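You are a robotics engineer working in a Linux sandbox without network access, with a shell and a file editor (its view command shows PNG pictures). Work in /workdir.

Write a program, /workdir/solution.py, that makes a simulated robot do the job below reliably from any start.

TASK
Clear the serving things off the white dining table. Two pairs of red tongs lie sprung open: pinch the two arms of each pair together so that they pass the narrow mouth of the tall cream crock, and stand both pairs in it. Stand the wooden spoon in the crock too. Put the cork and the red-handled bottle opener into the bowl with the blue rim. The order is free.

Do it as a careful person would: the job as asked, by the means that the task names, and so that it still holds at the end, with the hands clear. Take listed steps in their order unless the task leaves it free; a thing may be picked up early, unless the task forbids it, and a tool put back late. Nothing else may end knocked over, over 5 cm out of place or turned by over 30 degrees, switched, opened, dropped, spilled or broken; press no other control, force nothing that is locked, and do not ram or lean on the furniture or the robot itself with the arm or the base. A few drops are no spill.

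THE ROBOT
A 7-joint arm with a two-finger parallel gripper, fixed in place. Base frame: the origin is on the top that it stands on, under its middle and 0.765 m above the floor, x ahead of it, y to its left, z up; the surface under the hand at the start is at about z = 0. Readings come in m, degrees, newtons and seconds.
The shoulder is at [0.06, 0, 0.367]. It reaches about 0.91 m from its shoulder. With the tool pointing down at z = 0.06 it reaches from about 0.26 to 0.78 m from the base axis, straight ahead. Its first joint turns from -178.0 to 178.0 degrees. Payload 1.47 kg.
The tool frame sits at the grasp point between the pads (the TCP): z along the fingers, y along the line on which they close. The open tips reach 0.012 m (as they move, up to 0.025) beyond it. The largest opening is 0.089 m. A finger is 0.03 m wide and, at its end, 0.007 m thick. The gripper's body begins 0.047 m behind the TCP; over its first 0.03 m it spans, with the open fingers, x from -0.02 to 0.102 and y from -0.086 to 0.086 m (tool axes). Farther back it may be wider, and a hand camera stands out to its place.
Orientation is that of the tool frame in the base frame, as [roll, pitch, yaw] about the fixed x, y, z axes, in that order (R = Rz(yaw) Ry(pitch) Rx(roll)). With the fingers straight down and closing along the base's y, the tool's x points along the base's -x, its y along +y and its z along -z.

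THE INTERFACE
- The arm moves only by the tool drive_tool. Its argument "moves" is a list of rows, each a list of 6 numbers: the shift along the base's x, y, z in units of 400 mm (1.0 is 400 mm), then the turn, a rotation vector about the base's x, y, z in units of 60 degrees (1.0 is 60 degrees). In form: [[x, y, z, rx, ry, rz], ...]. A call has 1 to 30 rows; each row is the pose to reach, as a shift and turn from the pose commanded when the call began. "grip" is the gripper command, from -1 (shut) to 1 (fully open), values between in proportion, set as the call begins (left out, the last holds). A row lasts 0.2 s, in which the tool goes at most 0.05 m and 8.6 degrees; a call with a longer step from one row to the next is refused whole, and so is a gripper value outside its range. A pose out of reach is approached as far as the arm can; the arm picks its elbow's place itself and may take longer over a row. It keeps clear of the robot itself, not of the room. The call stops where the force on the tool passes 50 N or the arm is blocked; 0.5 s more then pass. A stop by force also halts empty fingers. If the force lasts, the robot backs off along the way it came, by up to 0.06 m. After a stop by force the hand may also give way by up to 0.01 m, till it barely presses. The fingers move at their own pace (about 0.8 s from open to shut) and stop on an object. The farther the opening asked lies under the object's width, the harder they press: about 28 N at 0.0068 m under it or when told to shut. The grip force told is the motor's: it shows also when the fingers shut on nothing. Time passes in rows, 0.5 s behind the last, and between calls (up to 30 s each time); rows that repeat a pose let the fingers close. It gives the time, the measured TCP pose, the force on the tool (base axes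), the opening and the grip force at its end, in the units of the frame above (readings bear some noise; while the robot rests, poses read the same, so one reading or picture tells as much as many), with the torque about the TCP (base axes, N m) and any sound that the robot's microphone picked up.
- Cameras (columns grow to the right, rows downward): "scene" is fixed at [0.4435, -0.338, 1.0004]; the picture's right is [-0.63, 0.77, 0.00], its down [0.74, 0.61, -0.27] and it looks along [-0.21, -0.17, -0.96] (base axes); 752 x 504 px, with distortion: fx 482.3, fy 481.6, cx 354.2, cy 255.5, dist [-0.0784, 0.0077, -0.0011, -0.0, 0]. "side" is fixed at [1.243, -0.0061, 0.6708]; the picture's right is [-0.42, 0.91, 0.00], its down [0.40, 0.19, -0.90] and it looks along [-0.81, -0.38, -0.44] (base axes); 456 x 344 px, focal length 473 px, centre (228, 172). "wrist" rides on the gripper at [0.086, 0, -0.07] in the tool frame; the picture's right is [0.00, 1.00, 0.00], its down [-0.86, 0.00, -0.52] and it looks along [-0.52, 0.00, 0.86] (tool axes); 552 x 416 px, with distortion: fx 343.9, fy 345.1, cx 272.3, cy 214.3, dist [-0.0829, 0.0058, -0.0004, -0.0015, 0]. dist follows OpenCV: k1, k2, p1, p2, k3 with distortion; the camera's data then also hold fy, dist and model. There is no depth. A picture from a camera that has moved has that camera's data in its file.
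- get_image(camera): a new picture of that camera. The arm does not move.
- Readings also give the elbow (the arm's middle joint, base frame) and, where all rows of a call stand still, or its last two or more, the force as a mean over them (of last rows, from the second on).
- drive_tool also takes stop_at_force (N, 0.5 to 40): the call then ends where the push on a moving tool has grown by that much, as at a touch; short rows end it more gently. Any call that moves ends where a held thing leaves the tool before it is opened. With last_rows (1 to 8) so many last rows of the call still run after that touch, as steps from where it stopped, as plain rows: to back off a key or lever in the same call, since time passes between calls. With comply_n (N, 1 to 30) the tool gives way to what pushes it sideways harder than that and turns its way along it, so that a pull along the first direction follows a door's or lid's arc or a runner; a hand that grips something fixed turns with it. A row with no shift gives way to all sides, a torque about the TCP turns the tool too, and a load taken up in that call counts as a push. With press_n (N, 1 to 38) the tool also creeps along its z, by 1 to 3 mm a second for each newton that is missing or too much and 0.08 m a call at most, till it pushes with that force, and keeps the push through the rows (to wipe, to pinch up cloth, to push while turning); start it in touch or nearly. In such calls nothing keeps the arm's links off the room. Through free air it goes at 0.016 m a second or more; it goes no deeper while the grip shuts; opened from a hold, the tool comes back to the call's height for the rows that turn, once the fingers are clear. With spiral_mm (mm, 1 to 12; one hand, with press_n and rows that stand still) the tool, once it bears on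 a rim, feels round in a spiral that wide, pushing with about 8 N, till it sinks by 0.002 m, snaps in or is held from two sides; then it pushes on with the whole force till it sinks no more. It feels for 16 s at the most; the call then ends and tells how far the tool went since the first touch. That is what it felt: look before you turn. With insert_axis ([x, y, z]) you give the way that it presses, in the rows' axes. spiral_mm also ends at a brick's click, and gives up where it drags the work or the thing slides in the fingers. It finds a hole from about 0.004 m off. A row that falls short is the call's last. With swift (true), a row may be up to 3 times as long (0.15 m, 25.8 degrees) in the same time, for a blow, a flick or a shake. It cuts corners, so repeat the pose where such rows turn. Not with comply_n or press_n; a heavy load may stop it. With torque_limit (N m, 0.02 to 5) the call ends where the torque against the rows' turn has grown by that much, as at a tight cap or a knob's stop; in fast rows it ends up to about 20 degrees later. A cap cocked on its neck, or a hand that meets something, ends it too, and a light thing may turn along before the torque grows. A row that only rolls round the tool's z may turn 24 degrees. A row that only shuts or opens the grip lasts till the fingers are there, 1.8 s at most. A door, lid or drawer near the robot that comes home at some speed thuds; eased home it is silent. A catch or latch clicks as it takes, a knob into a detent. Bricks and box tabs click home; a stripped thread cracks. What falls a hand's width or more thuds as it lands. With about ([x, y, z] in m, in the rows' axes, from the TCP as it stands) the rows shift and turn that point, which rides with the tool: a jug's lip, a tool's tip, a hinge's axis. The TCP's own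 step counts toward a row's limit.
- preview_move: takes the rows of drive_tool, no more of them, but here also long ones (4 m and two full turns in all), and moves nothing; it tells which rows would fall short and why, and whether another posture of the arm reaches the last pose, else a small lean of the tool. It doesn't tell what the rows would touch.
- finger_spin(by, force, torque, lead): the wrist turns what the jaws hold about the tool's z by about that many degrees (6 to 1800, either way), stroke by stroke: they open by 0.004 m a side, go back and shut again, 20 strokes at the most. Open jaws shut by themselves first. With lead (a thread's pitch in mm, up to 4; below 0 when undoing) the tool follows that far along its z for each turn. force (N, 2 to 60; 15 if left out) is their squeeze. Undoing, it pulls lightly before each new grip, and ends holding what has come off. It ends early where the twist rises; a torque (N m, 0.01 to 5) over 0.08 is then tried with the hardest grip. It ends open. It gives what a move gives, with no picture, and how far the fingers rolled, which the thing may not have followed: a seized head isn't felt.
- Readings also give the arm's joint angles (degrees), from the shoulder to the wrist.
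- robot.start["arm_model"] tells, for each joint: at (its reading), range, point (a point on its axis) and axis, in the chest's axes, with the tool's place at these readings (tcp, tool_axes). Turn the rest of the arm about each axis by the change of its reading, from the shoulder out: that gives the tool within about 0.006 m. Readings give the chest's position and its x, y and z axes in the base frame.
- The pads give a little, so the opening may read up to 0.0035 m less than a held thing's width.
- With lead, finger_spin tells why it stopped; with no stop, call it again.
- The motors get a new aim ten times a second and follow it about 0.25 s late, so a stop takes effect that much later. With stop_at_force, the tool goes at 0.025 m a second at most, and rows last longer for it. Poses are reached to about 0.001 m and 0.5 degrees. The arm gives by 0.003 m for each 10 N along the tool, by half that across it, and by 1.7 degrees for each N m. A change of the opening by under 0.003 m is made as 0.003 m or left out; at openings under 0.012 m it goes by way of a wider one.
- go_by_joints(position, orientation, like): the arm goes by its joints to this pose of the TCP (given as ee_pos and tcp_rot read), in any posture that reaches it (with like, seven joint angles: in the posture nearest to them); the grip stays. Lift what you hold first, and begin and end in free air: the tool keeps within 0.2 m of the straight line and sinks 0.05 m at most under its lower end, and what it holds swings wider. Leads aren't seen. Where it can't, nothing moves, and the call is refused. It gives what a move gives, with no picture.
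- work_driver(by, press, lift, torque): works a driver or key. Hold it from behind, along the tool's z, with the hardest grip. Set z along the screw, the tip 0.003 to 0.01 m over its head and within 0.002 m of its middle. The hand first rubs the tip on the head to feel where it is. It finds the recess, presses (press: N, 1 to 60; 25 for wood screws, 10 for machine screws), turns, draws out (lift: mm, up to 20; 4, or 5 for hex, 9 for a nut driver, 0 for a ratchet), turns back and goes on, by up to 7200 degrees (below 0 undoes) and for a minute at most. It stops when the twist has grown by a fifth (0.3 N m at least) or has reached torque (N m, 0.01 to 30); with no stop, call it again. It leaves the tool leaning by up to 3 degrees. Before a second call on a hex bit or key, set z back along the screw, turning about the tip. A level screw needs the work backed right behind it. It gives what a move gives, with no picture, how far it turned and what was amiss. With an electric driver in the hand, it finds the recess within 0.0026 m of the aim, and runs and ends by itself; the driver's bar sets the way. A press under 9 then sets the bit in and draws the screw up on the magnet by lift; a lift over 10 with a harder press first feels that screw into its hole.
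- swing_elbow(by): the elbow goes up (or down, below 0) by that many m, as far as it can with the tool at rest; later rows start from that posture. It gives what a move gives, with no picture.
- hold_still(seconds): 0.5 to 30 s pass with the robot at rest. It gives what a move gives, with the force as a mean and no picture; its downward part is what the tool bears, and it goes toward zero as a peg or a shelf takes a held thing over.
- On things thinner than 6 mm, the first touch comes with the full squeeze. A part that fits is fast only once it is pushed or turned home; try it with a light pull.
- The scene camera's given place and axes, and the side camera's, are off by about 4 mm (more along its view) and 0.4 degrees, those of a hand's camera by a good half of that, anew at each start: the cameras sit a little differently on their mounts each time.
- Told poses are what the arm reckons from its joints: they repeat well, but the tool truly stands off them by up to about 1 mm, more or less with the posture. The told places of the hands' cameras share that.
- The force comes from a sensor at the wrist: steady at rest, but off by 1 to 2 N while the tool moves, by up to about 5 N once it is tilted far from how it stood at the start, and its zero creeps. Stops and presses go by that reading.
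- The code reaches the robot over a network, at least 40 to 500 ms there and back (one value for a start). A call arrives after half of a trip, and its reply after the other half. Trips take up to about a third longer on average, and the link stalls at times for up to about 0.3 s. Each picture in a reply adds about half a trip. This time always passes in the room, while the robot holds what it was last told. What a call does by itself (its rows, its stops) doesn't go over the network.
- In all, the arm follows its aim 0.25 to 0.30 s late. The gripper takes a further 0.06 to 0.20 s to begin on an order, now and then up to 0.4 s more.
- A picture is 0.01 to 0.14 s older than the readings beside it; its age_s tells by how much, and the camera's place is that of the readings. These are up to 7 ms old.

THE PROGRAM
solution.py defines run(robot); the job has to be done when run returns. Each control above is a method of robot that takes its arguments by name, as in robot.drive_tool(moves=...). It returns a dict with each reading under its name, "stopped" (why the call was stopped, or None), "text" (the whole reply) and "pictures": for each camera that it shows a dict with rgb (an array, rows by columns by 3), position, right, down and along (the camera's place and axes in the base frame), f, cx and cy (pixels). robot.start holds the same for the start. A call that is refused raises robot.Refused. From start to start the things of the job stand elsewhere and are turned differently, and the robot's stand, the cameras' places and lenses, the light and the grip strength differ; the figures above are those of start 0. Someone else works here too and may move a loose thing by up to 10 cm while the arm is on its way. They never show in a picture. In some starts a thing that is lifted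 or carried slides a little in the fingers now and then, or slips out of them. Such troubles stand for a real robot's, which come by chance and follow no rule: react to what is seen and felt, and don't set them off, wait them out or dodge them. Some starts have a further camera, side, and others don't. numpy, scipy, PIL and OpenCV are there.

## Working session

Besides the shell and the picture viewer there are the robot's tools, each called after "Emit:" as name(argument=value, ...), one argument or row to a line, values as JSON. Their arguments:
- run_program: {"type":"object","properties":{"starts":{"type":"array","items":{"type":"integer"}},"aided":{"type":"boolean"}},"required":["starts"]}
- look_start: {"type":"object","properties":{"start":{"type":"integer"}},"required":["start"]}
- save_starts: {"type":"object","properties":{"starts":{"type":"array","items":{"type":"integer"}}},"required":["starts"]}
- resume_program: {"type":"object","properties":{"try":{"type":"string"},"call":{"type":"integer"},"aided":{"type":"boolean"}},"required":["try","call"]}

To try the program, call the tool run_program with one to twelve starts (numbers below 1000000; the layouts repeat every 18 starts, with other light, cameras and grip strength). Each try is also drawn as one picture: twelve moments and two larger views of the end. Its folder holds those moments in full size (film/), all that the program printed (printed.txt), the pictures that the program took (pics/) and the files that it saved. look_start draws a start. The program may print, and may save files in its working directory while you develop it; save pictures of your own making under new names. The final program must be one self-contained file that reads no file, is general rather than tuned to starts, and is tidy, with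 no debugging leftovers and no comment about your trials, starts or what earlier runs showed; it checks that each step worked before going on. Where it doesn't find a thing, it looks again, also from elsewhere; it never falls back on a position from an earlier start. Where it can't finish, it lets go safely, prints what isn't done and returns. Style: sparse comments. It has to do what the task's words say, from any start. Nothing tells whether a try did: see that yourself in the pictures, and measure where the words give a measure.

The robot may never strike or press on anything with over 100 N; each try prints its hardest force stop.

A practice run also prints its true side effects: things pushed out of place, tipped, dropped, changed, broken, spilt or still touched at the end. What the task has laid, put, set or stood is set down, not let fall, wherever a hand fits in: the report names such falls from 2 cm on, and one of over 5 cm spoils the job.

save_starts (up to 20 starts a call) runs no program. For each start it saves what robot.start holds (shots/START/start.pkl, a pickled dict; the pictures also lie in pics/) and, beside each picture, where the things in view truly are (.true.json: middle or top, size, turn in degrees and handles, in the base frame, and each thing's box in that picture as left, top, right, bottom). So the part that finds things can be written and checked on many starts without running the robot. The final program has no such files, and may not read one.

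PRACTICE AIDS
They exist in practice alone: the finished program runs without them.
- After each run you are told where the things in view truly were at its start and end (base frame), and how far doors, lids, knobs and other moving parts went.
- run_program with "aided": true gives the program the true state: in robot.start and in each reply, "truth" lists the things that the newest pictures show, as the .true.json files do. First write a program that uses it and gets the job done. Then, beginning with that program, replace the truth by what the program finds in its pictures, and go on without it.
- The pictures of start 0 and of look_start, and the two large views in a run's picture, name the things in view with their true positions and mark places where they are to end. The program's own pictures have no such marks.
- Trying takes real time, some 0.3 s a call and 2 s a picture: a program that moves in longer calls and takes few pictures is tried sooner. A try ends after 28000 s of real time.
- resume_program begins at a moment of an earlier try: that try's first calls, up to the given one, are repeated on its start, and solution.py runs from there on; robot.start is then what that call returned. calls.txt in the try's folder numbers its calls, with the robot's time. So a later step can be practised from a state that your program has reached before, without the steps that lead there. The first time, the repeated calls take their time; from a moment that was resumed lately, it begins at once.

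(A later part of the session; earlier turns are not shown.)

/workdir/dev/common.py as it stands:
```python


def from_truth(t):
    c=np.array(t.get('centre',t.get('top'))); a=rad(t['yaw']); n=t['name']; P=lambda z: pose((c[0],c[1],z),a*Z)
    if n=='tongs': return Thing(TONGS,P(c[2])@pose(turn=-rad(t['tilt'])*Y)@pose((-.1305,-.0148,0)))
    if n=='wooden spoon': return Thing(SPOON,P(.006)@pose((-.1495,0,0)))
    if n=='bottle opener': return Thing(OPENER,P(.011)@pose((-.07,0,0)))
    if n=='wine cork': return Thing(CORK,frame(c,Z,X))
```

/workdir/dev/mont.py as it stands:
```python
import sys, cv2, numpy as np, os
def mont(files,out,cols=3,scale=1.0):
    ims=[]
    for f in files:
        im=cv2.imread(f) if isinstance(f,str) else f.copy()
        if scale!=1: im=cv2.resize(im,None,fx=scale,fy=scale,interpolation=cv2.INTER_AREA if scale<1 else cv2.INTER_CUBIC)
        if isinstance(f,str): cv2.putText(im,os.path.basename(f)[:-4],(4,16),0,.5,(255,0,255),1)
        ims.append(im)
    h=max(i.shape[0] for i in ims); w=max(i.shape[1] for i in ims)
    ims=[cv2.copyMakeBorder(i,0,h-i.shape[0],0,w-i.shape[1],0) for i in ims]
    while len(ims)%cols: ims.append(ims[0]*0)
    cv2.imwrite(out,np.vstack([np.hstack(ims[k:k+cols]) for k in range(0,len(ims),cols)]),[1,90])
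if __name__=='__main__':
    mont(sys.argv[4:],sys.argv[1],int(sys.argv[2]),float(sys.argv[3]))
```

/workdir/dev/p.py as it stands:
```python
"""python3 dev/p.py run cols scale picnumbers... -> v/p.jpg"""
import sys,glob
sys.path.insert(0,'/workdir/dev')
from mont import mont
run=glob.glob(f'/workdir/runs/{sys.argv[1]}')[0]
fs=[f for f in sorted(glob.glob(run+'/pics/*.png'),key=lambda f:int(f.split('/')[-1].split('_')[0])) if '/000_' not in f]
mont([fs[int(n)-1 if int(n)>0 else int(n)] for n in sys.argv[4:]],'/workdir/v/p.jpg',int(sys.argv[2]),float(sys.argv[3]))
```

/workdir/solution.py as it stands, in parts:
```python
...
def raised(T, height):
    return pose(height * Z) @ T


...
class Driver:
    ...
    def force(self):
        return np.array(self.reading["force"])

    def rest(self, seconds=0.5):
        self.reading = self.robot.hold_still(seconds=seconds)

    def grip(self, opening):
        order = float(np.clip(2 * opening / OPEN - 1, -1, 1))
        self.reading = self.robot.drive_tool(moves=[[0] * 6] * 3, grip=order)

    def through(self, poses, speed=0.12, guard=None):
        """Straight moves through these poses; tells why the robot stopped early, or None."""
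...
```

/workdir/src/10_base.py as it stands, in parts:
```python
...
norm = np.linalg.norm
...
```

Emit:
run_program(
  starts=[7,1,20,24,27,33,40,47],
  aided=true,
)

```text
start 7: the program ran to its end; ended at 429 s after 186 calls; force stops 0; side effects: none; picture: runs/017_start7/film.png
truly, at the start (base frame, m): wine cork middle [0.434, -0.444, 0.022], turned 13.0 degrees; breakfast bowl middle [0.184, -0.778, 0.033], turned 135.0 degrees; bottle opener middle [0.028, -0.566, 0.012], turned 135.0 degrees; wooden spoon middle [0.184, -0.58, 0.008], turned -135.0 degrees; crock top [0.475, -0.574, 0.005], turned -59.0 degrees; tongs middle [0.41, -0.346, 0.013], turned -135.0 degrees; tongs middle [0.283, -0.304, 0.015], turned -135.0 degrees; tied bouquet middle [-0.007, -0.332, 0.214], turned 135.0 degrees; glass vase middle [-0.007, -0.332, 0.118], turned 135.0 degrees; utensil crock middle [0.475, -0.574, 0.101], turned -59.0 degrees
truly, at the end (base frame, m): wine cork middle [0.162, -0.779, 0.029], turned -89.0 degrees; breakfast bowl middle [0.184, -0.778, 0.033], turned 135.0 degrees; bottle opener middle [0.182, -0.803, 0.05], turned -107.0 degrees; wooden spoon middle [0.495, -0.589, 0.153], turned 169.0 degrees; tongs middle [0.461, -0.56, 0.142], turned -119.0 degrees; tongs middle [0.464, -0.583, 0.141], turned 121.0 degrees; tied bouquet middle [-0.007, -0.332, 0.214], turned 135.0 degrees; glass vase middle [-0.007, -0.332, 0.118], turned 135.0 degrees
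truly, parts that move: remote channel button slides from 0 (shut) to 2 (open) mm: -0 at the start, -0 to -0 on the way, -0 at the end; remote power button slides from 0 (shut) to 2 (open) mm: -0 at the start, -0 to -0 on the way, -0 at the end
cork: it is not where it was seen
wooden spoon: it slipped out of the fingers
All done.

start 1: the program ran to its end; ended at 307 s after 152 calls; force stops 0; side effects: none; picture: runs/017_start1/film.png
truly, at the start (base frame, m): wine cork middle [0.394, -0.429, 0.022], turned 47.0 degrees; breakfast bowl middle [0.184, -0.778, 0.033], turned 135.0 degrees; bottle opener middle [0.028, -0.566, 0.012], turned 135.0 degrees; wooden spoon middle [0.184, -0.58, 0.008], turned -135.0 degrees; crock top [0.456, -0.622, 0.005], turned -77.0 degrees; tongs middle [0.41, -0.346, 0.013], turned -135.0 degrees; tongs middle [0.283, -0.304, 0.015], turned -135.0 degrees; tied bouquet middle [-0.007, -0.332, 0.214], turned 135.0 degrees; glass vase middle [-0.007, -0.332, 0.118], turned 135.0 degrees
truly, at the end (base frame, m): wine cork middle [0.165, -0.765, 0.029], turned -15.0 degrees; breakfast bowl middle [0.184, -0.778, 0.033], turned 135.0 degrees; bottle opener middle [0.177, -0.802, 0.05], turned -107.0 degrees; wooden spoon middle [0.455, -0.646, 0.154], turned 140.0 degrees; tongs middle [0.449, -0.625, 0.143], turned 127.0 degrees; tongs middle [0.453, -0.605, 0.159], turned -60.0 degrees; tied bouquet middle [-0.007, -0.332, 0.214], turned 135.0 degrees
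truly, parts that move: remote channel button slides from 0 (shut) to 2 (open) mm: -0 at the start, -0 to -0 on the way, -0 at the end; remote power button slides from 0 (shut) to 2 (open) mm: -0 at the start, -0 to -0 on the way, -0 at the end
All done.

start 20: the simulator could not run this start; take another

start 24: the program ran to its end; ended at 524 s after 209 calls; force stops 0; side effects: none; picture: runs/017_start24/film.png
truly, at the start (base frame, m): wine cork middle [0.445, -0.711, 0.022], turned 71.0 degrees; breakfast bowl middle [0.184, -0.778, 0.033], turned 135.0 degrees; bottle opener middle [0.028, -0.566, 0.012], turned 135.0 degrees; wooden spoon middle [0.184, -0.58, 0.008], turned -135.0 degrees; crock top [0.354, -0.636, 0.005], turned 135.0 degrees; tongs middle [0.434, -0.514, 0.015], turned 135.0 degrees; tongs middle [0.283, -0.304, 0.015], turned -135.0 degrees; tied bouquet middle [-0.007, -0.332, 0.214], turned 135.0 degrees; glass vase middle [-0.007, -0.332, 0.118], turned 135.0 degrees; utensil crock middle [0.354, -0.636, 0.101], turned 135.0 degrees
truly, at the end (base frame, m): wine cork middle [0.165, -0.762, 0.034], turned 87.0 degrees; breakfast bowl middle [0.184, -0.778, 0.033], turned 135.0 degrees; bottle opener middle [0.176, -0.802, 0.05], turned -105.0 degrees; wooden spoon middle [0.382, -0.66, 0.154], turned 169.0 degrees; crock top [0.363, -0.64, 0.005], turned 136.0 degrees; tongs middle [0.35, -0.633, 0.141], turned -56.0 degrees; tongs middle [0.347, -0.646, 0.14], turned 95.0 degrees; tied bouquet middle [-0.007, -0.332, 0.214], turned 135.0 degrees; glass vase middle [-0.007, -0.332, 0.118], turned 135.0 degrees
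truly, parts that move: remote channel button slides from 0 (shut) to 2 (open) mm: -0 at the start, -0 to -0 on the way, -0 at the end; remote power button slides from 0 (shut) to 2 (open) mm: -0 at the start, -0 to -0 on the way, -0 at the end
All done.

start 27: the program ran to its end; ended at 315 s after 151 calls; force stops 0; side effects: none; picture: runs/017_start27/film.png
truly, at the start (base frame, m): wine cork middle [0.404, -0.442, 0.022], turned 60.0 degrees; breakfast bowl middle [0.184, -0.778, 0.033], turned 135.0 degrees; bottle opener middle [0.028, -0.566, 0.012], turned 135.0 degrees; wooden spoon middle [0.184, -0.58, 0.008], turned -135.0 degrees; crock top [0.537, -0.638, 0.005], turned 25.0 degrees; tongs middle [0.41, -0.346, 0.013], turned -135.0 degrees; tongs middle [0.283, -0.304, 0.015], turned -135.0 degrees; tied bouquet middle [-0.007, -0.332, 0.214], turned 135.0 degrees; glass vase middle [-0.007, -0.332, 0.118], turned 135.0 degrees
truly, at the end (base frame, m): wine cork middle [0.165, -0.777, 0.018], turned -4.0 degrees; breakfast bowl middle [0.182, -0.775, 0.033], turned 135.0 degrees; bottle opener middle [0.171, -0.799, 0.05], turned -119.0 degrees; wooden spoon middle [0.557, -0.652, 0.153], turned 170.0 degrees; tongs middle [0.53, -0.647, 0.143], turned 140.0 degrees; tongs middle [0.524, -0.624, 0.143], turned -94.0 degrees
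truly, parts that move: remote power button slides from 0 (shut) to 2 (open) mm: -0 at the start, -0 to -0 on the way, -0 at the end; remote channel button slides from 0 (shut) to 2 (open) mm: -0 at the start, -0 to -0 on the way, -0 at the end
All done.

start 33: the program ran to its end; ended at 407 s after 188 calls; force stops 0; side effects: none; picture: runs/017_start33/film.png
truly, at the start (base frame, m): wine cork middle [0.489, -0.571, 0.022], turned -121.0 degrees; breakfast bowl middle [0.148, -0.742, 0.033], turned 135.0 degrees; bottle opener middle [-0.007, -0.53, 0.012], turned 135.0 degrees; wooden spoon middle [0.148, -0.544, 0.008], turned -135.0 degrees; tongs middle [0.375, -0.311, 0.013], turned -135.0 degrees; tongs middle [0.198, -0.309, 0.015], turned 47.0 degrees; tied bouquet middle [-0.042, -0.297, 0.214], turned 135.0 degrees; glass vase middle [-0.042, -0.297, 0.118], turned 135.0 degrees
truly, at the end (base frame, m): wine cork middle [0.125, -0.737, 0.029], turned 96.0 degrees; breakfast bowl middle [0.147, -0.742, 0.033], turned 136.0 degrees; bottle opener middle [0.135, -0.767, 0.051], turned -118.0 degrees; wooden spoon middle [0.349, -0.555, 0.154], turned 122.0 degrees; tongs middle [0.325, -0.536, 0.141], turned 96.0 degrees; tongs middle [0.331, -0.511, 0.142], turned -99.0 degrees
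truly, parts that move: remote channel button slides from 0 (shut) to 2 (open) mm: -0 at the start, -0 to -0 on the way, -0 at the end; remote power button slides from 0 (shut) to 2 (open) mm: -0 at the start, -0 to -0 on the way, -0 at the end
All done.

start 40: the program ran to its end; ended at 338 s after 162 calls; force stops 0; side effects: none; picture: runs/017_start40/film.png
truly, at the start (base frame, m): wine cork middle [0.424, -0.455, 0.022], turned -82.0 degrees; breakfast bowl middle [0.184, -0.778, 0.033], turned 135.0 degrees; bottle opener middle [0.028, -0.566, 0.012], turned 135.0 degrees; wooden spoon middle [0.184, -0.58, 0.008], turned -135.0 degrees; crock top [0.419, -0.61, 0.005], turned -6.0 degrees; tongs middle [0.41, -0.346, 0.013], turned -135.0 degrees; tongs middle [0.283, -0.304, 0.015], turned -135.0 degrees; tied bouquet middle [-0.007, -0.332, 0.214], turned 135.0 degrees; glass vase middle [-0.007, -0.332, 0.118], turned 135.0 degrees; utensil crock middle [0.419, -0.61, 0.101], turned -6.0 degrees
truly, at the end (base frame, m): wine cork middle [0.159, -0.772, 0.029], turned -156.0 degrees; breakfast bowl middle [0.182, -0.776, 0.033], turned 135.0 degrees; bottle opener middle [0.171, -0.798, 0.05], turned -124.0 degrees; wooden spoon middle [0.423, -0.638, 0.155], turned 22.0 degrees; tongs middle [0.405, -0.617, 0.141], turned 106.0 degrees; tongs middle [0.408, -0.596, 0.143], turned -90.0 degrees; tied bouquet middle [-0.007, -0.332, 0.214], turned 135.0 degrees
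truly, parts that move: remote channel button slides from 0 (shut) to 2 (open) mm: -0 at the start, -0 to -0 on the way, -0 at the end; remote power button slides from 0 (shut) to 2 (open) mm: -0 at the start, -0 to -0 on the way, -0 at the end
wooden spoon: it slipped out of the fingers
All done.

start 47: the program ran to its end; ended at 305 s after 153 calls; force stops 0; side effects: none; picture: runs/017_start47/film.png
truly, at the start (base frame, m): wine cork middle [0.211, -0.446, 0.022], turned 55.0 degrees; breakfast bowl middle [0.184, -0.778, 0.033], turned 135.0 degrees; bottle opener middle [0.028, -0.566, 0.012], turned 135.0 degrees; wooden spoon middle [0.184, -0.58, 0.008], turned -135.0 degrees; crock top [0.479, -0.605, 0.005], turned -83.0 degrees; tongs middle [0.41, -0.346, 0.013], turned -135.0 degrees; tongs middle [0.283, -0.304, 0.015], turned -135.0 degrees; tied bouquet middle [-0.007, -0.332, 0.214], turned 135.0 degrees; glass vase middle [-0.007, -0.332, 0.118], turned 135.0 degrees; utensil crock middle [0.479, -0.605, 0.101], turned -83.0 degrees
truly, at the end (base frame, m): wine cork middle [0.206, -0.783, 0.029], turned 129.0 degrees; breakfast bowl middle [0.187, -0.778, 0.033], turned 135.0 degrees; bottle opener middle [0.178, -0.801, 0.05], turned -105.0 degrees; wooden spoon middle [0.557, -0.587, 0.008], turned 131.0 degrees; tongs middle [0.465, -0.586, 0.144], turned -74.0 degrees; tongs middle [0.465, -0.619, 0.14], turned 96.0 degrees; tied bouquet middle [-0.007, -0.332, 0.214], turned 135.0 degrees; glass vase middle [-0.007, -0.332, 0.118], turned 135.0 degrees
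truly, parts that move: remote channel button slides from 0 (shut) to 2 (open) mm: -0 at the start, -0 to -0 on the way, -0 at the end; remote power button slides from 0 (shut) to 2 (open) mm: -0 at the start, -0 to -0 on the way, -0 at the end
All done.
```

```bash
cd /workdir; grep -n -A200 'clear_away wooden spoon' runs/017_start47/log.txt | head -75 | sed 's/  */ /g' | cut -c1-170
```

```text
82: 135.4 c71 clear_away wooden spoon 0
83- 135.4 c71 take woode@[ 0.1733 -0.5925 0.006 ] yaw-134.8 el0.0 True . .
84- 144.8 c74 -> go [-56. 33. -8. 116. -43. 31. -70.] off[ 1. 0. -1. 0. 1. -0. -0.] 
85- 144.8 c75 drive_tool grip p [ 0.2551 -0.5092 0.0997] w 0.0385 F [-0.6, 0.1, 0.3]
86- 146.2 c76 pic 18 wrist
87- 146.2 c76 -> refind woode@[ 0.1739 -0.5891 0.006 ] yaw-135.0 el0.0 e(1,2,0d) 
88- 150.7 c79 pic 19 wrist
89- 150.7 c79 between_pads True e(1,2,0d)
90- 150.7 c79 lift woode@[ 0.1739 -0.5891 0.006 ] yaw-135.0 el0.0 .
91- 150.7 c80 drive_tool grip p [ 0.2556 -0.5064 0.0307] w 0.0125 F [-0.7, 0.3, 0.5]
92- 154.9 c82 pic 20 wrist
93- 154.9 c82 in_hand q0.79
94- 154.9 c82 -> find_grip st[0.0465 0.0014 0.0249] ax[-0.869 0. 0.494] 
95- 154.9 c82 stand_in_crock
96- 160.4 c84 -> go [-49. 5. 13. 107. -73. 32. 88.] off[ 8. -0. -8. 0. 1. -0. -1.] 
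97- 160.4 c85 pic 21 wrist
98- 160.4 c85 in_hand q0.63
99- 160.4 c85 -> find_grip st[0.0393 0.0007 0.0328] ax[-0.655 -0.002 0.756] 
100- 160.4 c85 -> spot_vessel crock True e[2. 4.] 
101- 160.4 c85 insert -1.2259 .
102- 166.8 c88 pic 22 wrist
103- 166.8 c88 in_hand q0.76
104- 166.8 c88 -> find_grip st[0.0388 0.0012 0.034 ] ax[-0.654 -0.005 0.756] 
105- 179.5 c92 drive_tool stopped in row 12: the force on the tool p [ 0.5012 -0.5791 0.2701] w 0.0125 F [-0.5, 0.1, 0.0]
106- 182.6 c93 pic 23 wrist
107- 182.6 c93 find_rim crock [ 0. -0.0019] 0.59 vis0.68
108- 182.6 c93 -> insert True tip [ 0.4842 -0.6089 0.0099] 
109- 182.6 c94 drive_tool grip p [ 0.5022 -0.5791 0.2707] w 0.0305 F [-0.4, 0.2, 0.5]
110- 190.9 c96 -> go [-40. -35. 0. 125. 0. 90. 47.] off[ 4. 0. -2. -0. -1. 0. 2.] 
111- 190.9 c97 pic 24 scene
112- 190.9 c97 -> spot_vessel crock True e[1. 0.] 
113- 190.9 c97 -> spot_vessel bowl True e[2. 0.] 
114- 190.9 c97 -> spot_in_bowl bottle opener True 
115- 190.9 c97 -> spot_in_bowl cork True 
116- 190.9 c97 -> survey lost [] stood ['wooden spoon'] laid ['bottle opener', 'cork'] clutter 254 | ton e(-5,-7,0d) | ton e(-5,-7,0d) cpu3
117- 190.9 c97 clear_away tongs 0
118- 190.9 c97 take tongs@[ 0.2784 -0.2894 0.015 ] yaw-134.9 el0.0 True . .
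119- 198.6 c100 -> go [-35. 15. 7. 142. -45. 40. -34.] off[ 2. -0. -2. 0. 1. -0. -1.] 
120- 198.6 c101 drive_tool grip p [ 0.3438 -0.2235 0.0999] w 0.0525 F [-0.4, 0.2, 0.6]
121- 200.2 c102 pic 25 wrist
122- 200.2 c102 -> refind tongs@[ 0.2812 -0.283 0.015 ] yaw-134.9 el0.0 e(-2,-0,0d) 
123- 204.6 c105 pic 26 wrist
124- 204.6 c105 between_pads True e(-2,-0,0d)
125- 204.6 c105 lift tongs@[ 0.2812 -0.283 0.015 ] yaw-134.9 el0.0 .
126- 204.6 c106 drive_tool grip p [ 0.3463 -0.2172 0.0303] w 0.0152 F [-0.8, 0.5, 0.9]
127- 209.0 c108 pic 27 wrist
128- 209.0 c108 in_hand q0.83
129- 209.0 c108 -> find_grip st[0.0238 0.0009 0.0137] ax[-0.895 -0.013 0.446] 
130- 209.0 c108 stand_in_crock
131- 213.7 c110 -> go [-76. -6. 6. 128. -43. -2. 41.] off[-1. -0. 1. -0. -2. 0. 2.] 
132- 213.7 c111 pic 28 wrist
133- 213.7 c111 in_hand q0.85
134- 213.7 c111 -> find_grip st[ 0.0221 -0.0001 0.0132] ax[-0.887 -0.017 0.462] 
135- 213.7 c111 -> spot_vessel crock True e[2. 2.] 
136- 213.7 c111 insert -1.2259 .
137- 220.3 c114 pic 29 wrist
138- 220.3 c114 in_hand q0.88
139- 220.3 c114 -> find_grip st[0.0242 0.0004 0.0123] ax[-0.888 -0.015 0.461] 
140- 233.5 c118 drive_tool stopped in row 12: the force on the tool p [ 0.4791 -0.6195 0.2483] w 0.0152 F [-0.8, 0.3, 1.0]
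141- 236.5 c119 pic 30 wrist
142- 236.5 c119 find_rim crock [0.0017 0.0017] 0.44 vis0.23
143- 236.5 c119 -> insert True tip [ 0.473 -0.5862 0.0136] 
144- 236.5 c120 drive_tool grip p [ 0.4791 -0.6195 0.2482] w 0.0335 F [-0.7, 0.7, 0.7]
145- 245.9 c124 -> go [-60. -35. 0. 125. 0. 90. 94.] off[ 1. -0. -0. 0. -0. -0. 0.] 
146- 245.9 c125 pic 31 scene
147- 245.9 c125 -> spot_vessel crock True [ 0.4798 -0.6045] 
148- 245.9 c125 -> spot_vessel bowl True e[2. 0.] 
149- 245.9 c125 -> spot_in_bowl bottle opener True 
150- 245.9 c125 -> spot_in_bowl cork True 
151- 245.9 c125 -> survey lost [] stood ['wooden spoon', 'tongs'] laid ['bottle opener', 'cork'] clutter 254 | ton e(-6,-7,0d) cpu3
152- 245.9 c125 clear_away tongs 0
153- 245.9 c125 take tongs@[ 0.4049 -0.3315 0.015 ] yaw-134.9 el0.0 True . .
154- 254.5 c128 -> go [-20. 32. -5. 114. -30. 47. -46.] off[-0. 0. 0. -0. -0. 0. 0.] 
155- 254.5 c129 drive_tool grip p [ 0.4704 -0.2659 0.1001] w 0.0515 F [-0.4, 0.4, 0.4]
156- 256.1 c130 pic 32 wrist
```

View /workdir/runs/017_start47/film.png

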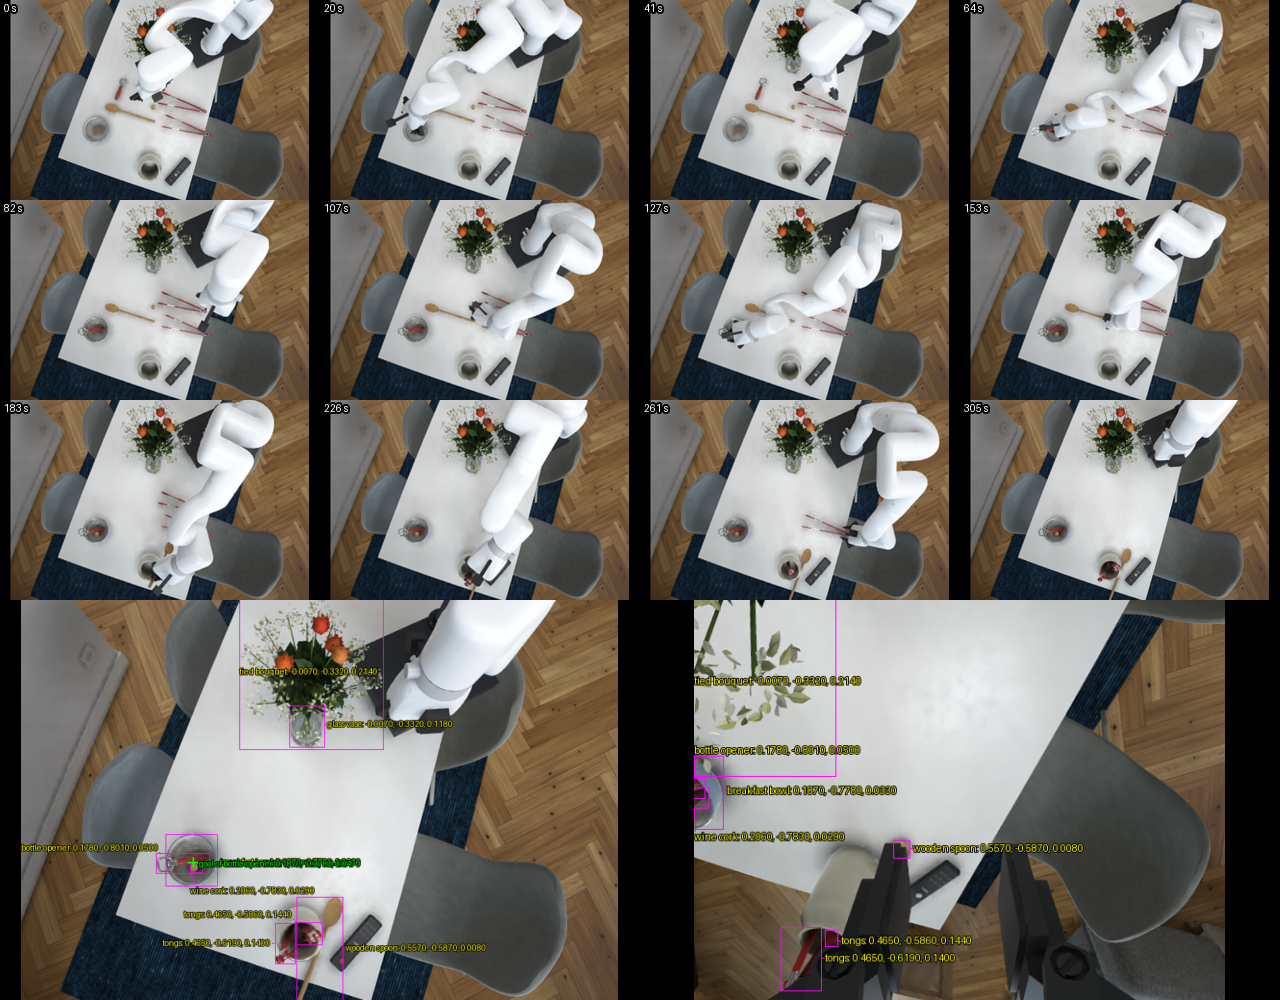

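```bash
cd /workdir && python3 dev/p.py 017_start47 3 0.9 20 21 22 23 24 31; cat runs/017_start47/held.txt | head -3 | cut -c1-900
```

```text
{"at": [[-0.7077986081261334, 0.7052087301924165, -0.04125260228285768, 0.2895662385666904], [-0.7034549998185513, -0.7089703559185183, -0.05012083059019943, -0.47151071761016355], [-0.06459251941974652, -0.006456104798466514, 0.9978908382913642, 0.07775132886886625], [0.0, 0.0, 0.0, 1.0]], "tool": [[0.6360834055683176, 0.7049332789945183, -0.31379447625260715, 0.2566], [0.6360834055683174, -0.7092458199916407, -0.3039214832567726, -0.5065], [-0.436801788367702, -0.006280047007942546, -0.8995358573666508, 0.0996], [0.0, 0.0, 0.0, 1.0]], "t": {"name": "wooden spoon", "centre": [0.183, -0.578, 0.071], "size": [0.299, 0.048, 0.016], "yaw": -135.0, "tilt": 5, "foot_top_z": [0.053, 0.089], "handles": [[0.226, -0.536, 0.073]]}, "pic": 20}
{"at": [[0.12235481750967028, -0.9419549436566635, -0.3126502562815949, 0.5543771940435853], [-0.34060388740706693, -0.3357379244781938, 0.878219242530172, -0.4440561798802199], [-0.9322115052472639, -0.0009644624649331297, -0.3619126680523692, 0.5353218328067296], [0.0, 0.0, 0.0, 1.0]], "tool": [[0.16004142213975492, -0.9412623917095975, 0.2973413075114408, 0.5483], [-0.43971019350638135, -0.33766715437182676, -0.832247462348197, -0.4289], [0.8837656300886936, 0.0024500635831115614, -0.4679233999944577, 0.4868], [0.0, 0.0, 0.0, 1.0]], "t": {"name": "wooden spoon", "centre": [0.557, -0.455, 0.384], "size": [0.299, 0.048, 0.016], "yaw": -77.0, "tilt": 92, "foot_top_z": [0.234, 0.534], "handles": [[0.556, -0.454, 0.443]]}, "pic": 21}
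{"at": [[0.012872450298646849, -0.9376188790428989, -0.347426449317904, 0.4786124090088306], [-0.033330111180513974, -0.34766450103063823, 0.9370264128677555, -0.5950926051490486], [-0.9993614980136083, -0.00048206374534267557, -0.03572623549356958, 0.5327592884790463], [0.0, 0.0, 0.0, 1.0]], "tool": [[0.25294574364044786, -0.9397108802771408, 0.23013455251861353, 0.4662], [-0.6874863993840148, -0.34194846089130937, -0.6406509976235644, -0.5649], [0.6807208689589179, 0.003835568123014166, -0.7325328572705729, 0.4928], [0.0, 0.0, 0.0, 1.0]], "t": {"name": "wooden spoon", "centre": [0.463, -0.557, 0.387], "size": [0.299, 0.048, 0.016], "yaw": 111.0, "tilt": 73, "foot_top_z": [0.241, 0.532], "handles": [[0.469, -0.575, 0.443]]}, "pic": 22}
```

View /workdir/v/p.jpg

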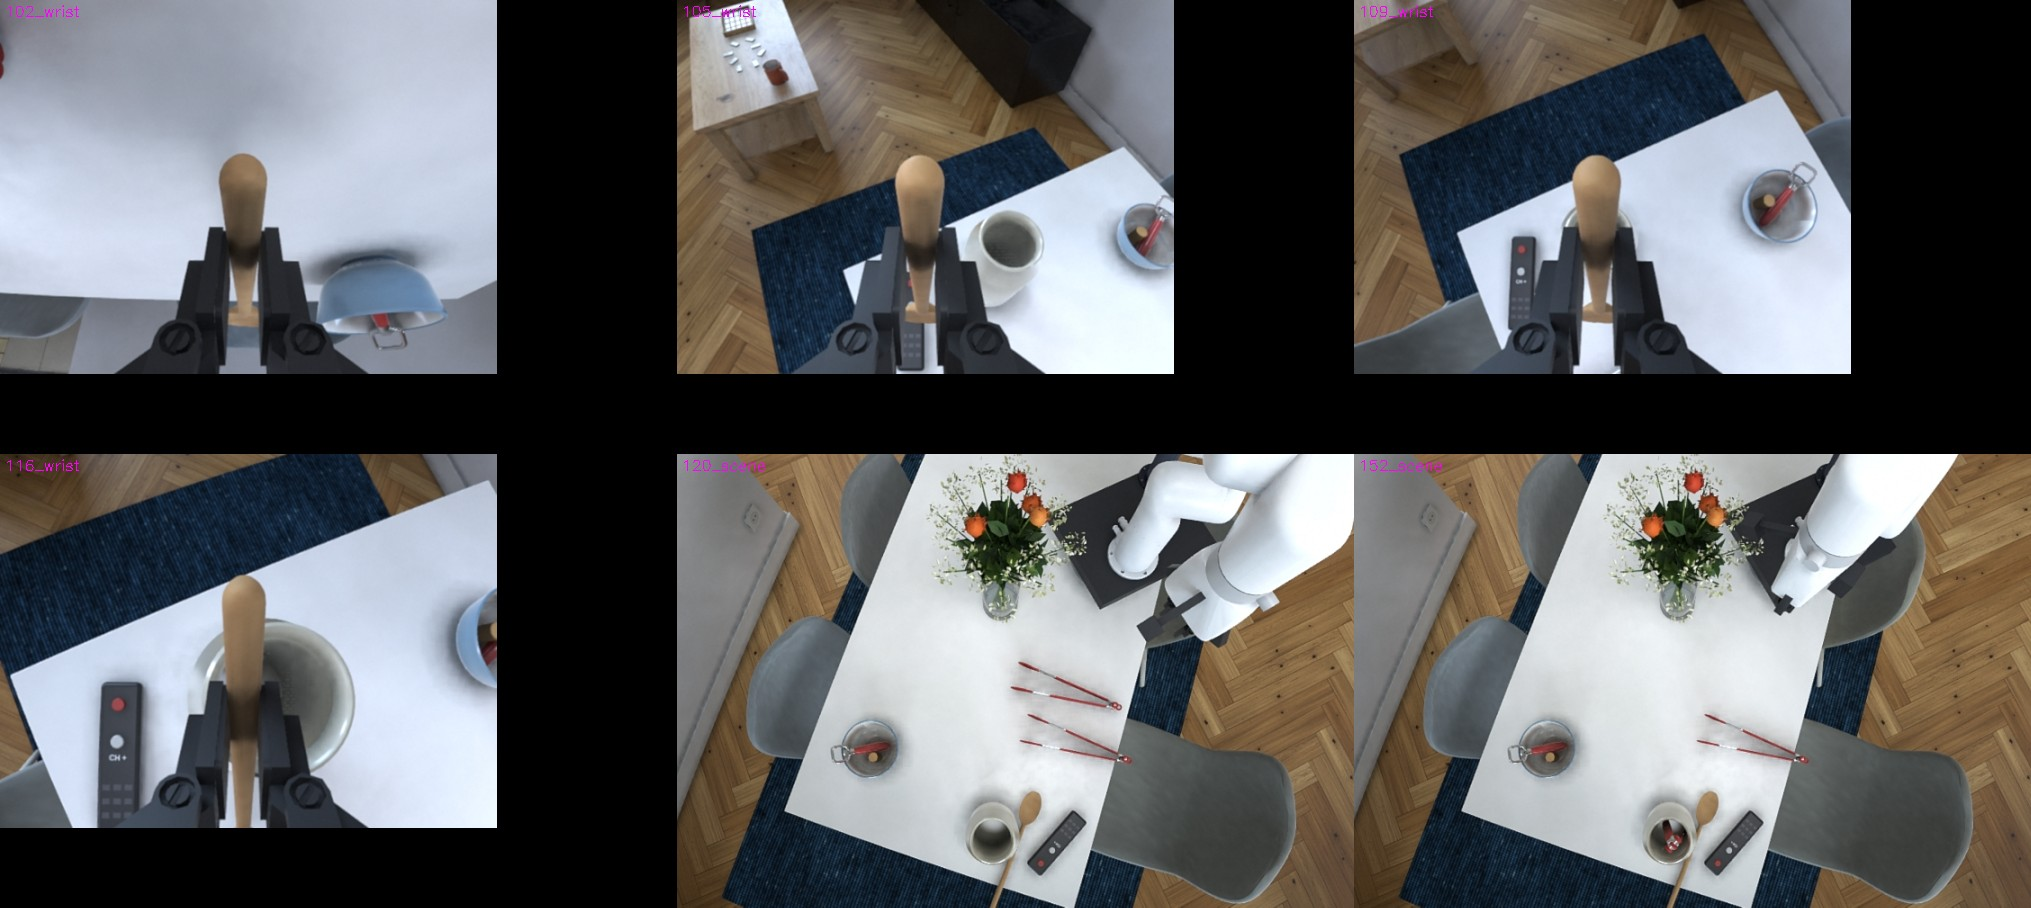

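```bash
cd /workdir && cat dev/h.py; ls runs | tr '\n' ' '; wc -l runs/*/held.txt | tail -1; ls runs/017_start47/pics | head -8; cat runs/017_start47/pics/105_wrist.json; nproc
```

```text
"""Dev harness: loads the modules and the saved pictures."""
import sys,glob,json,pickle,os,time
sys.path.insert(0,'/workdir/dev')
from mont import mont
from u import load
for f in sorted(glob.glob('/workdir/src/*.py')): exec(compile(open(f).read(),f,'exec'))
exec(open('/workdir/dev/common.py').read())
np.set_printoptions(precision=4,suppress=True,linewidth=170)
STARTS=[s for s in range(18) if s!=9]
def start(s): return pickle.load(open(f'/workdir/shots/{s}/start.pkl','rb'))
def truth(s):
    out=[]
    for c in ('scene','side','wrist'):
        p=f'/workdir/shots/{s}/pics/000_{c}.true.json'
        if os.path.exists(p):
            j=json.load(open(p)); j=j if isinstance(j,list) else j.get('things',j)
            for t in j:
                key=lambda t:(t['name'],tuple(t.get('centre',t.get('top',[0]))))
                if key(t) not in map(key,out): out.append(t)
    return out
def world(s):
    tr=truth(s); N={t['name']:t for t in tr}
    things=[x for x in map(from_truth,[t for t in tr if 'yaw' in t and 'tilt' in t]) if x]
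    crock=np.array(N['crock']['top'][:2] if 'crock' in N else N['utensil crock']['centre'][:2]); bowl=np.array(N['breakfast bowl']['centre'][:2])
    bq=bowl+(np.array([-.191,.446]) if s!=3 else pose(turn=rad(45)*Z)[:2,:2]@[-.191,.446])
    return things,crock,bowl,bq
def mkview(st,cam,arm=None):
    arm=arm or Arm(st); c,r,_=arm.spheres(arm.frames(rad(st['joint angles'])),hand_spheres(st['grip_width']))
    if cam=='wrist': c,r=c[len(LINKS)+len(PALM):],r[len(LINKS)+len(PALM):]
    else: c=np.r_[c,[(.06,0,z) for z in (.13,.19,.25)]]; r=np.r_[r,[.07]*3]
    return View(st['pictures'][cam],c,r,cam=='wrist')
def camT(p):
    C=np.eye(4); C[:3]=np.c_[p['right'],p['down'],p['along'],p['position']]; return C
def mount(s):
    st=start(s%18); tool=pose(st['ee_pos'],Rotation.from_euler('xyz',st['tcp_rot'],degrees=True).as_rotvec()); return inv(tool)@camT(st['pictures']['wrist'])
def wview(f,s,opening):
    p=load(f); tool=camT(p)@inv(mount(s)); u,_,vt=np.linalg.svd(tool[:3,:3]); tool[:3,:3]=u@vt; h=hand_spheres(opening)[len(PALM):]
    return View(p,carry(tool,h[:,:3]),h[:,3],True),tool,p['rgb'][...,::-1].copy()
def draw(im,v,parts,T,col=(0,255,0)):
    c,_=cv2.findContours(v.silhouette(parts,T),cv2.RETR_LIST,cv2.CHAIN_APPROX_NONE); cv2.drawContours(im,c,-1,col,1)
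def zoom(im,v,shape,T,box,z,col=(0,255,0)):
    x0,y0,x1,y1=box; im=cv2.resize(im[y0:y1,x0:x1],None,fx=z,fy=z,interpolation=cv2.INTER_CUBIC)
    P,N=v.outline(shape,T)
    for p,n in zip(v.pixels(carry(T,P))[1:],N[1:]):
        c=(p-(x0,y0)+.5)*z-.5; t=np.array([-n[1],n[0]])/2*z; cv2.line(im,tuple(np.round(c-t).astype(int)),tuple(np.round(c+t).astype(int)),col,1)
    return im
class FakeRobot:
    class Refused(Exception): pass
    def __init__(s,st): s.start=st
def fakejob(s):
    st=start(s); j=Job(FakeRobot(st)); v=mkview(st,'scene'); j.scene=v; j.world=w=World(v); th,cr,bo,bq=world(s)
    w.survey(v); w.loose=th; w.vessels={CROCK_LIP:cr,BOWL_LIP:bo}; w.bouquet=bq
    j.driver.reading=dict(st); setq(j,PARKED); return j
def setq(j,q):
    T=j.arm.tool_at(q); j.driver.reading.update({'joint angles':np.degrees(q),'ee_pos':T[:3,3],'tcp_rot':Rotation.from_matrix(T[:3,:3]).as_euler('xyz',degrees=True)})
002_start13 003_start11 003_start15 003_start2 004_start13 005_start13 006_start13 006_start4 007_start13 007_start4 008_start13 008_start4 009_start13 009_start4 010_start2 011_start14 011_start4 012_start13 012_start15 012_start2 012_start6 013_start0 013_start11 013_start15 013_start16 013_start3 013_start8 014_start1 014_start10 014_start12 014_start17 014_start5 014_start7 014_start8 015_start7 016_start7 017_start1 017_start24 017_start27 017_start33 017_start40 017_start47 017_start7    185 total
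000_scene.json
000_scene.png
000_side.json
000_side.png
000_wrist.json
000_wrist.png
002_scene.json
002_scene.png
{"position": [0.5407, -0.4074, 0.595], "right": [-0.9407, -0.3393, 0.0023], "down": [-0.2922, 0.8064, -0.5141], "along": [0.1726, -0.4843, -0.8577], "f": 343.9, "cx": 272.3, "cy": 214.3, "fy": 345.1, "dist": [-0.0829, 0.0058, -0.0004, -0.0015, 0], "model": "radial", "age_s": 0.035}2
```

```bash
cd /workdir && for s in 7 40; do echo == $s; grep -B12 -A22 'slipped' runs/017_start$s/log.txt | grep -v ' pic ' | head -40 | sed 's/  */ /g' | cut -c1-170; done
```

```text
== 7
 203.1 c96 -> survey lost [] stood [] laid ['bottle opener', 'cork'] clutter 211 | ton e(-5,-5,0d) | ton e(-6,-6,0d) | woo e(-0,-1,0d) cpu3
 203.1 c96 clear_away wooden spoon 0
 203.1 c96 take woode@[ 0.173 -0.5925 0.006 ] yaw-134.7 el0.0 True . .
 212.4 c97 -> go [-53. 33. -11. 116. -41. 30. -72.] off[ 7. 1. -8. 1. 7. -2. -4.] 
 212.4 c98 drive_tool grip p [ 0.2553 -0.5095 0.1003] w 0.0381 F [0.7, -0.6, 0.1]
 214.1 c99 -> refind woode@[ 0.1726 -0.5916 0.006 ] yaw-135.1 el0.0 e(-0,-1,-0d) 
 219.7 c102 between_pads True e(-0,-1,-0d)
 219.7 c102 lift woode@[ 0.1726 -0.5916 0.006 ] yaw-135.1 el0.0 .
 219.7 c103 drive_tool grip p [ 0.2549 -0.5095 0.0299] w 0.0125 F [0.6, -0.7, 0.2]
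 222.4 c104 drive_tool stopped in row 6: the held thing left th p [ 0.2553 -0.5091 0.0983] w 0.0 F [0.7, -0.3, 0.1]
 224.4 c104 !! lift Trouble it slipped out of the fingers
 224.4 c104 !! take Trouble it slipped out of the fingers
 224.4 c104 !! clear_away Trouble it slipped out of the fingers
 224.4 c104 recover
 224.4 c104 withdraw
 229.7 c105 -> go [-40. -35. 0. 125. 0. 90. -76.] off[ 4. -0. -3. 0. -2. 0. 2.] 
 229.7 c106 -> spot_vessel crock True e[ 1. -1.] 
 229.7 c106 -> spot_vessel bowl True e[ 1. -0.] 
 229.7 c106 -> spot_in_bowl bottle opener True 
 229.7 c106 -> spot_in_bowl cork True 
 229.7 c106 -> survey lost [] stood [] laid ['bottle opener', 'cork'] clutter 211 | ton e(-5,-5,0d) | ton e(-6,-6,0d) | woo e(-0,-1,1d) cpu3
 229.7 c106 clear_away wooden spoon 1
 229.7 c106 take woode@[ 0.1777 -0.5901 0.006 ] yaw-135.1 el0.0 True . .
 238.0 c107 -> go [-52. 34. -12. 116. -40. 30. -72.] off[ 6. 1. -6. 0. 6. -2. -4.] 
 238.0 c108 drive_tool grip p [ 0.2607 -0.5079 0.0992] w 0.0381 F [0.9, -0.6, 0.1]
 240.3 c109 -> refind woode@[ 0.1774 -0.5894 0.006 ] yaw-135.5 el0.0 e(-0,-1,0d) 
 245.7 c112 between_pads True e(-0,-1,0d)
 245.7 c112 lift woode@[ 0.1774 -0.5894 0.006 ] yaw-135.5 el0.0 .
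 245.7 c113 drive_tool grip p [ 0.2605 -0.508 0.03 ] w 0.0125 F [0.9, -0.9, 0.4]
 250.7 c115 in_hand q0.76
 250.7 c115 -> find_grip st[ 0.0467 -0.0007 0.0273] ax[-0.883 -0. 0.47 ] 
== 40
 138.9 c70 -> survey lost [] stood [] laid ['bottle opener', 'cork'] clutter 220 | ton e(-4,-6,0d) | ton e(-4,-6,0d) | woo e(0,-3,0d) cpu3
 138.9 c70 clear_away wooden spoon 0
 138.9 c70 take woode@[ 0.1734 -0.5944 0.006 ] yaw-134.8 el0.0 True . .
 147.7 c73 -> go [-61. 33. -2. 115. -47. 33. -68.] off[ 2. 0. -2. 0. 1. -1. -0.] 
 147.7 c74 drive_tool grip p [ 0.2549 -0.5116 0.0997] w 0.038 F [0.3, 0.2, -0.1]
 149.2 c75 -> refind woode@[ 0.1711 -0.5924 0.006 ] yaw-135.2 el0.0 e(-2,-1,-0d) 
 153.9 c78 between_pads True e(-2,-1,-0d)
 153.9 c78 lift woode@[ 0.1711 -0.5924 0.006 ] yaw-135.2 el0.0 .
 153.9 c79 drive_tool grip p [ 0.2547 -0.5106 0.0297] w 0.0125 F [0.3, -0.1, 0.0]
 156.2 c80 drive_tool stopped in row 5: the held thing left th p [ 0.2539 -0.51 0.0842] w 0.0 F [1.0, 0.0, -0.7]
 157.7 c80 !! lift Trouble it slipped out of the fingers
 157.7 c80 !! take Trouble it slipped out of the fingers
 157.7 c80 !! clear_away Trouble it slipped out of the fingers
 157.7 c80 recover
 157.7 c80 withdraw
 161.8 c81 -> go [-60. -35. 0. 125. 0. 90. -67.] off[-1. -0. 1. 0. 0. -0. -0.] 
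 161.8 c82 -> spot_vessel crock True e[2. 1.] 
 161.8 c82 -> spot_vessel bowl True e[ 2. -2.] 
 161.8 c82 -> spot_in_bowl bottle opener True 
 161.8 c82 -> spot_in_bowl cork True 
 161.8 c82 -> survey lost [] stood [] laid ['bottle opener', 'cork'] clutter 222 | ton e(-4,-6,0d) | ton e(-4,-6,0d) | woo e(-0,-3,1d) cpu3
 161.8 c82 clear_away wooden spoon 1
 161.8 c82 take woode@[ 0.1738 -0.5942 0.006 ] yaw-135.4 el0.0 True . .
 169.4 c83 -> go [-61. 33. -3. 114. -47. 33. -68.] off[ 2. 0. -2. -0. 2. -1. -1.] 
 169.4 c84 drive_tool grip p [ 0.256 -0.5126 0.0999] w 0.038 F [-0.1, 0.4, -0.3]
 171.2 c85 -> refind woode@[ 0.1722 -0.5922 0.006 ] yaw-135.7 el0.0 e(-2,-1,0d) 
 175.9 c88 between_pads True e(-2,-1,0d)
 175.9 c88 lift woode@[ 0.1722 -0.5922 0.006 ] yaw-135.7 el0.0 .
 175.9 c89 drive_tool grip p [ 0.2552 -0.511 0.0302] w 0.0125 F [0.3, -0.2, -0.1]
 180.1 c91 in_hand q0.89
 180.1 c91 -> find_grip st[ 0.0472 -0. 0.0266] ax[-0.883 -0.002 0.469] 
```

```bash
cd /workdir && grep -B3 'held thing left' runs/01*/log.txt | grep -E 'left|lift|lay|stand' | sed 's/  */ /g' | cut -c1-170; echo; python3 - <<'E'
import json,glob,numpy as np
for f in sorted(glob.glob('/workdir/runs/01[2-7]*/held.txt')):
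    out=[]
    for l in open(f):
        d=json.loads(l); t=d['t']
        if t['name']!='wooden spoon': continue
        tool=np.array(d['tool']); at=np.array(d['at']); c=np.array(t['centre']); h=np.array(t['handles'][0])
        ax=(c-h)/np.linalg.norm(c-h); a=tool[:3,:3].T@ax; e=tool[:3,:3].T@at[:3,0]
        cc=tool[:3,:3].T@(c-tool[:3,3])
        ce=tool[:3,:3].T@(at[:3,3]+.1495*at[:3,0]-tool[:3,3])
        out.append(f"p{np.degrees(np.arctan2(a[2],-a[0])):.0f}/{np.degrees(np.arctan2(e[2],-e[0])):.0f} c{(cc[[0,2]]*1e3).round().astype(int)}/{((ce-cc)[[0,2]]*1e3).round().astype(int)}")
    print(f.split('/')[-2],' | '.join(out))
E
```

```text
runs/012_start6/log.txt- 211.3 c109 lift woode@[ 0.1725 -0.5944 0.006 ] yaw-134.9 el0.0 .
runs/012_start6/log.txt: 213.4 c111 drive_tool stopped in row 7: the held thing left th p [ 0.262 -0.5042 0.0994] w 0.0 F [0.0, -0.1, -0.3]
runs/017_start40/log.txt- 153.9 c78 lift woode@[ 0.1711 -0.5924 0.006 ] yaw-135.2 el0.0 .
runs/017_start40/log.txt: 156.2 c80 drive_tool stopped in row 5: the held thing left th p [ 0.2539 -0.51 0.0842] w 0.0 F [1.0, 0.0, -0.7]
runs/017_start7/log.txt- 219.7 c102 lift woode@[ 0.1726 -0.5916 0.006 ] yaw-135.1 el0.0 .
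runs/017_start7/log.txt: 222.4 c104 drive_tool stopped in row 6: the held thing left th p [ 0.2553 -0.5091 0.0983] w 0.0 F [0.7, -0.3, 0.1]

013_start0 p25/27 c[-80  65]/[2 7] | p25/27 c[-81  64]/[0 7] | p25/26 c[-80  65]/[0 6]
013_start11 p27/29 c[-82  69]/[4 3] | p27/29 c[-81  69]/[3 3] | p27/29 c[-82  69]/[3 3]
013_start15 p26/28 c[-82  67]/[3 3] | p27/28 c[-81  67]/[0 1] | p26/27 c[-81  67]/[-2  2]
013_start16 p27/28 c[-80  67]/[2 1] | p28/29 c[-78  69]/[-1  0] | p26/29 c[-79  68]/[-1  1]
013_start3 p25/27 c[-81  67]/[2 3] | p25/28 c[-81  66]/[-1  2] | p25/28 c[-81  66]/[-2  2]
013_start8 p27/28 c[-81  69]/[3 2] | p27/29 c[-80  70]/[0 2] | p28/29 c[-80  70]/[-1  2]
014_start1 p26/29 c[-75  64]/[-2  7] | p27/29 c[-75  65]/[-5  7] | p27/28 c[-74  65]/[-6  7]
014_start10 p32/34 c[-76  77]/[4 2] | p36/38 c[-70  84]/[1 0] | p37/38 c[-70  84]/[1 0]
014_start12 p28/29 c[-79  69]/[2 5] | p29/30 c[-79  71]/[0 7] | p27/30 c[-79  70]/[0 8]
014_start17 p26/27 c[-79  66]/[1 6] | p25/27 c[-78  65]/[-1  6] | p26/28 c[-79  65]/[-1  7]
014_start5 p26/27 c[-81  65]/[1 2] | p26/27 c[-81  65]/[0 3] | p26/27 c[-81  66]/[-1  2]
014_start7 p26/29 c[-78  67]/[2 7] | p27/30 c[-78  68]/[0 5] | p28/29 c[-78  68]/[-1  4]
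014_start8 p26/27 c[-81  66]/[2 2] | p26/27 c[-81  67]/[1 1] | p26/27 c[-81  67]/[0 1]
017_start1 p25/27 c[-77  63]/[-2  7] | p34/36 c[-70  75]/[-2  5] | p33/36 c[-70  75]/[-3  6]
017_start24 p26/27 c[-92  71]/[3 0] | p29/32 c[-88  78]/[ 3 -1] | p30/31 c[-88  78]/[ 2 -1]
017_start27 p30/32 c[-77  72]/[3 5] | p29/32 c[-77  72]/[1 4] | p30/32 c[-78  73]/[1 4]
017_start33 p26/27 c[-80  67]/[2 4] | p26/28 c[-80  68]/[0 3] | p26/27 c[-80  67]/[-1  4]
017_start40 p26/28 c[-78  66]/[0 6] | p27/29 c[-75  67]/[-2  7] | p28/29 c[-75  67]/[-2  7]
017_start47 p28/30 c[-80  71]/[3 2] | p29/49 c[-78  72]/[31 32] | p28/49 c[-78  72]/[32 34]
017_start7 p26/28 c[-80  66]/[2 6] | p28/30 c[-78  69]/[-1  6] | p29/30 c[-78  70]/[-1  5]
```

```bash
cd /workdir && cat > /tmp/exp1.py <<'E'


def run(robot):
    d=Driver(robot,None)
    def show(tag):
        print(tag,d.tool[:3,3],d.opening,d.force,d.reading['ft_torque'],d.reading['stopped'])
    def true():
        r=robot.get_image(camera='wrist')
        print([(t['centre'],t['tilt'],t.get('foot_top_z')) for t in r['truth'] if t['name']=='wooden spoon'])
    T=d.tool; print(T.round(3))
    d.rest(); show('rest')
    for k in range(1,7):
        d.through([raised(T,-0.001*k)],0.02); d.rest(); show(k)
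        if d.force[2]>6: break
    d.through([raised(T,0.003)],0.02); show('up')
    d.through([raised(T,-0.006)],0.005,1.5); show('feel'); d.rest(); show('rest')
    d.grip(0); show('shut'); true()
    d.through([raised(T,0.07)],0.06); show('lift'); true()
E
cat src/*.py /tmp/exp1.py > solution.py
```

```text
(no output)
```

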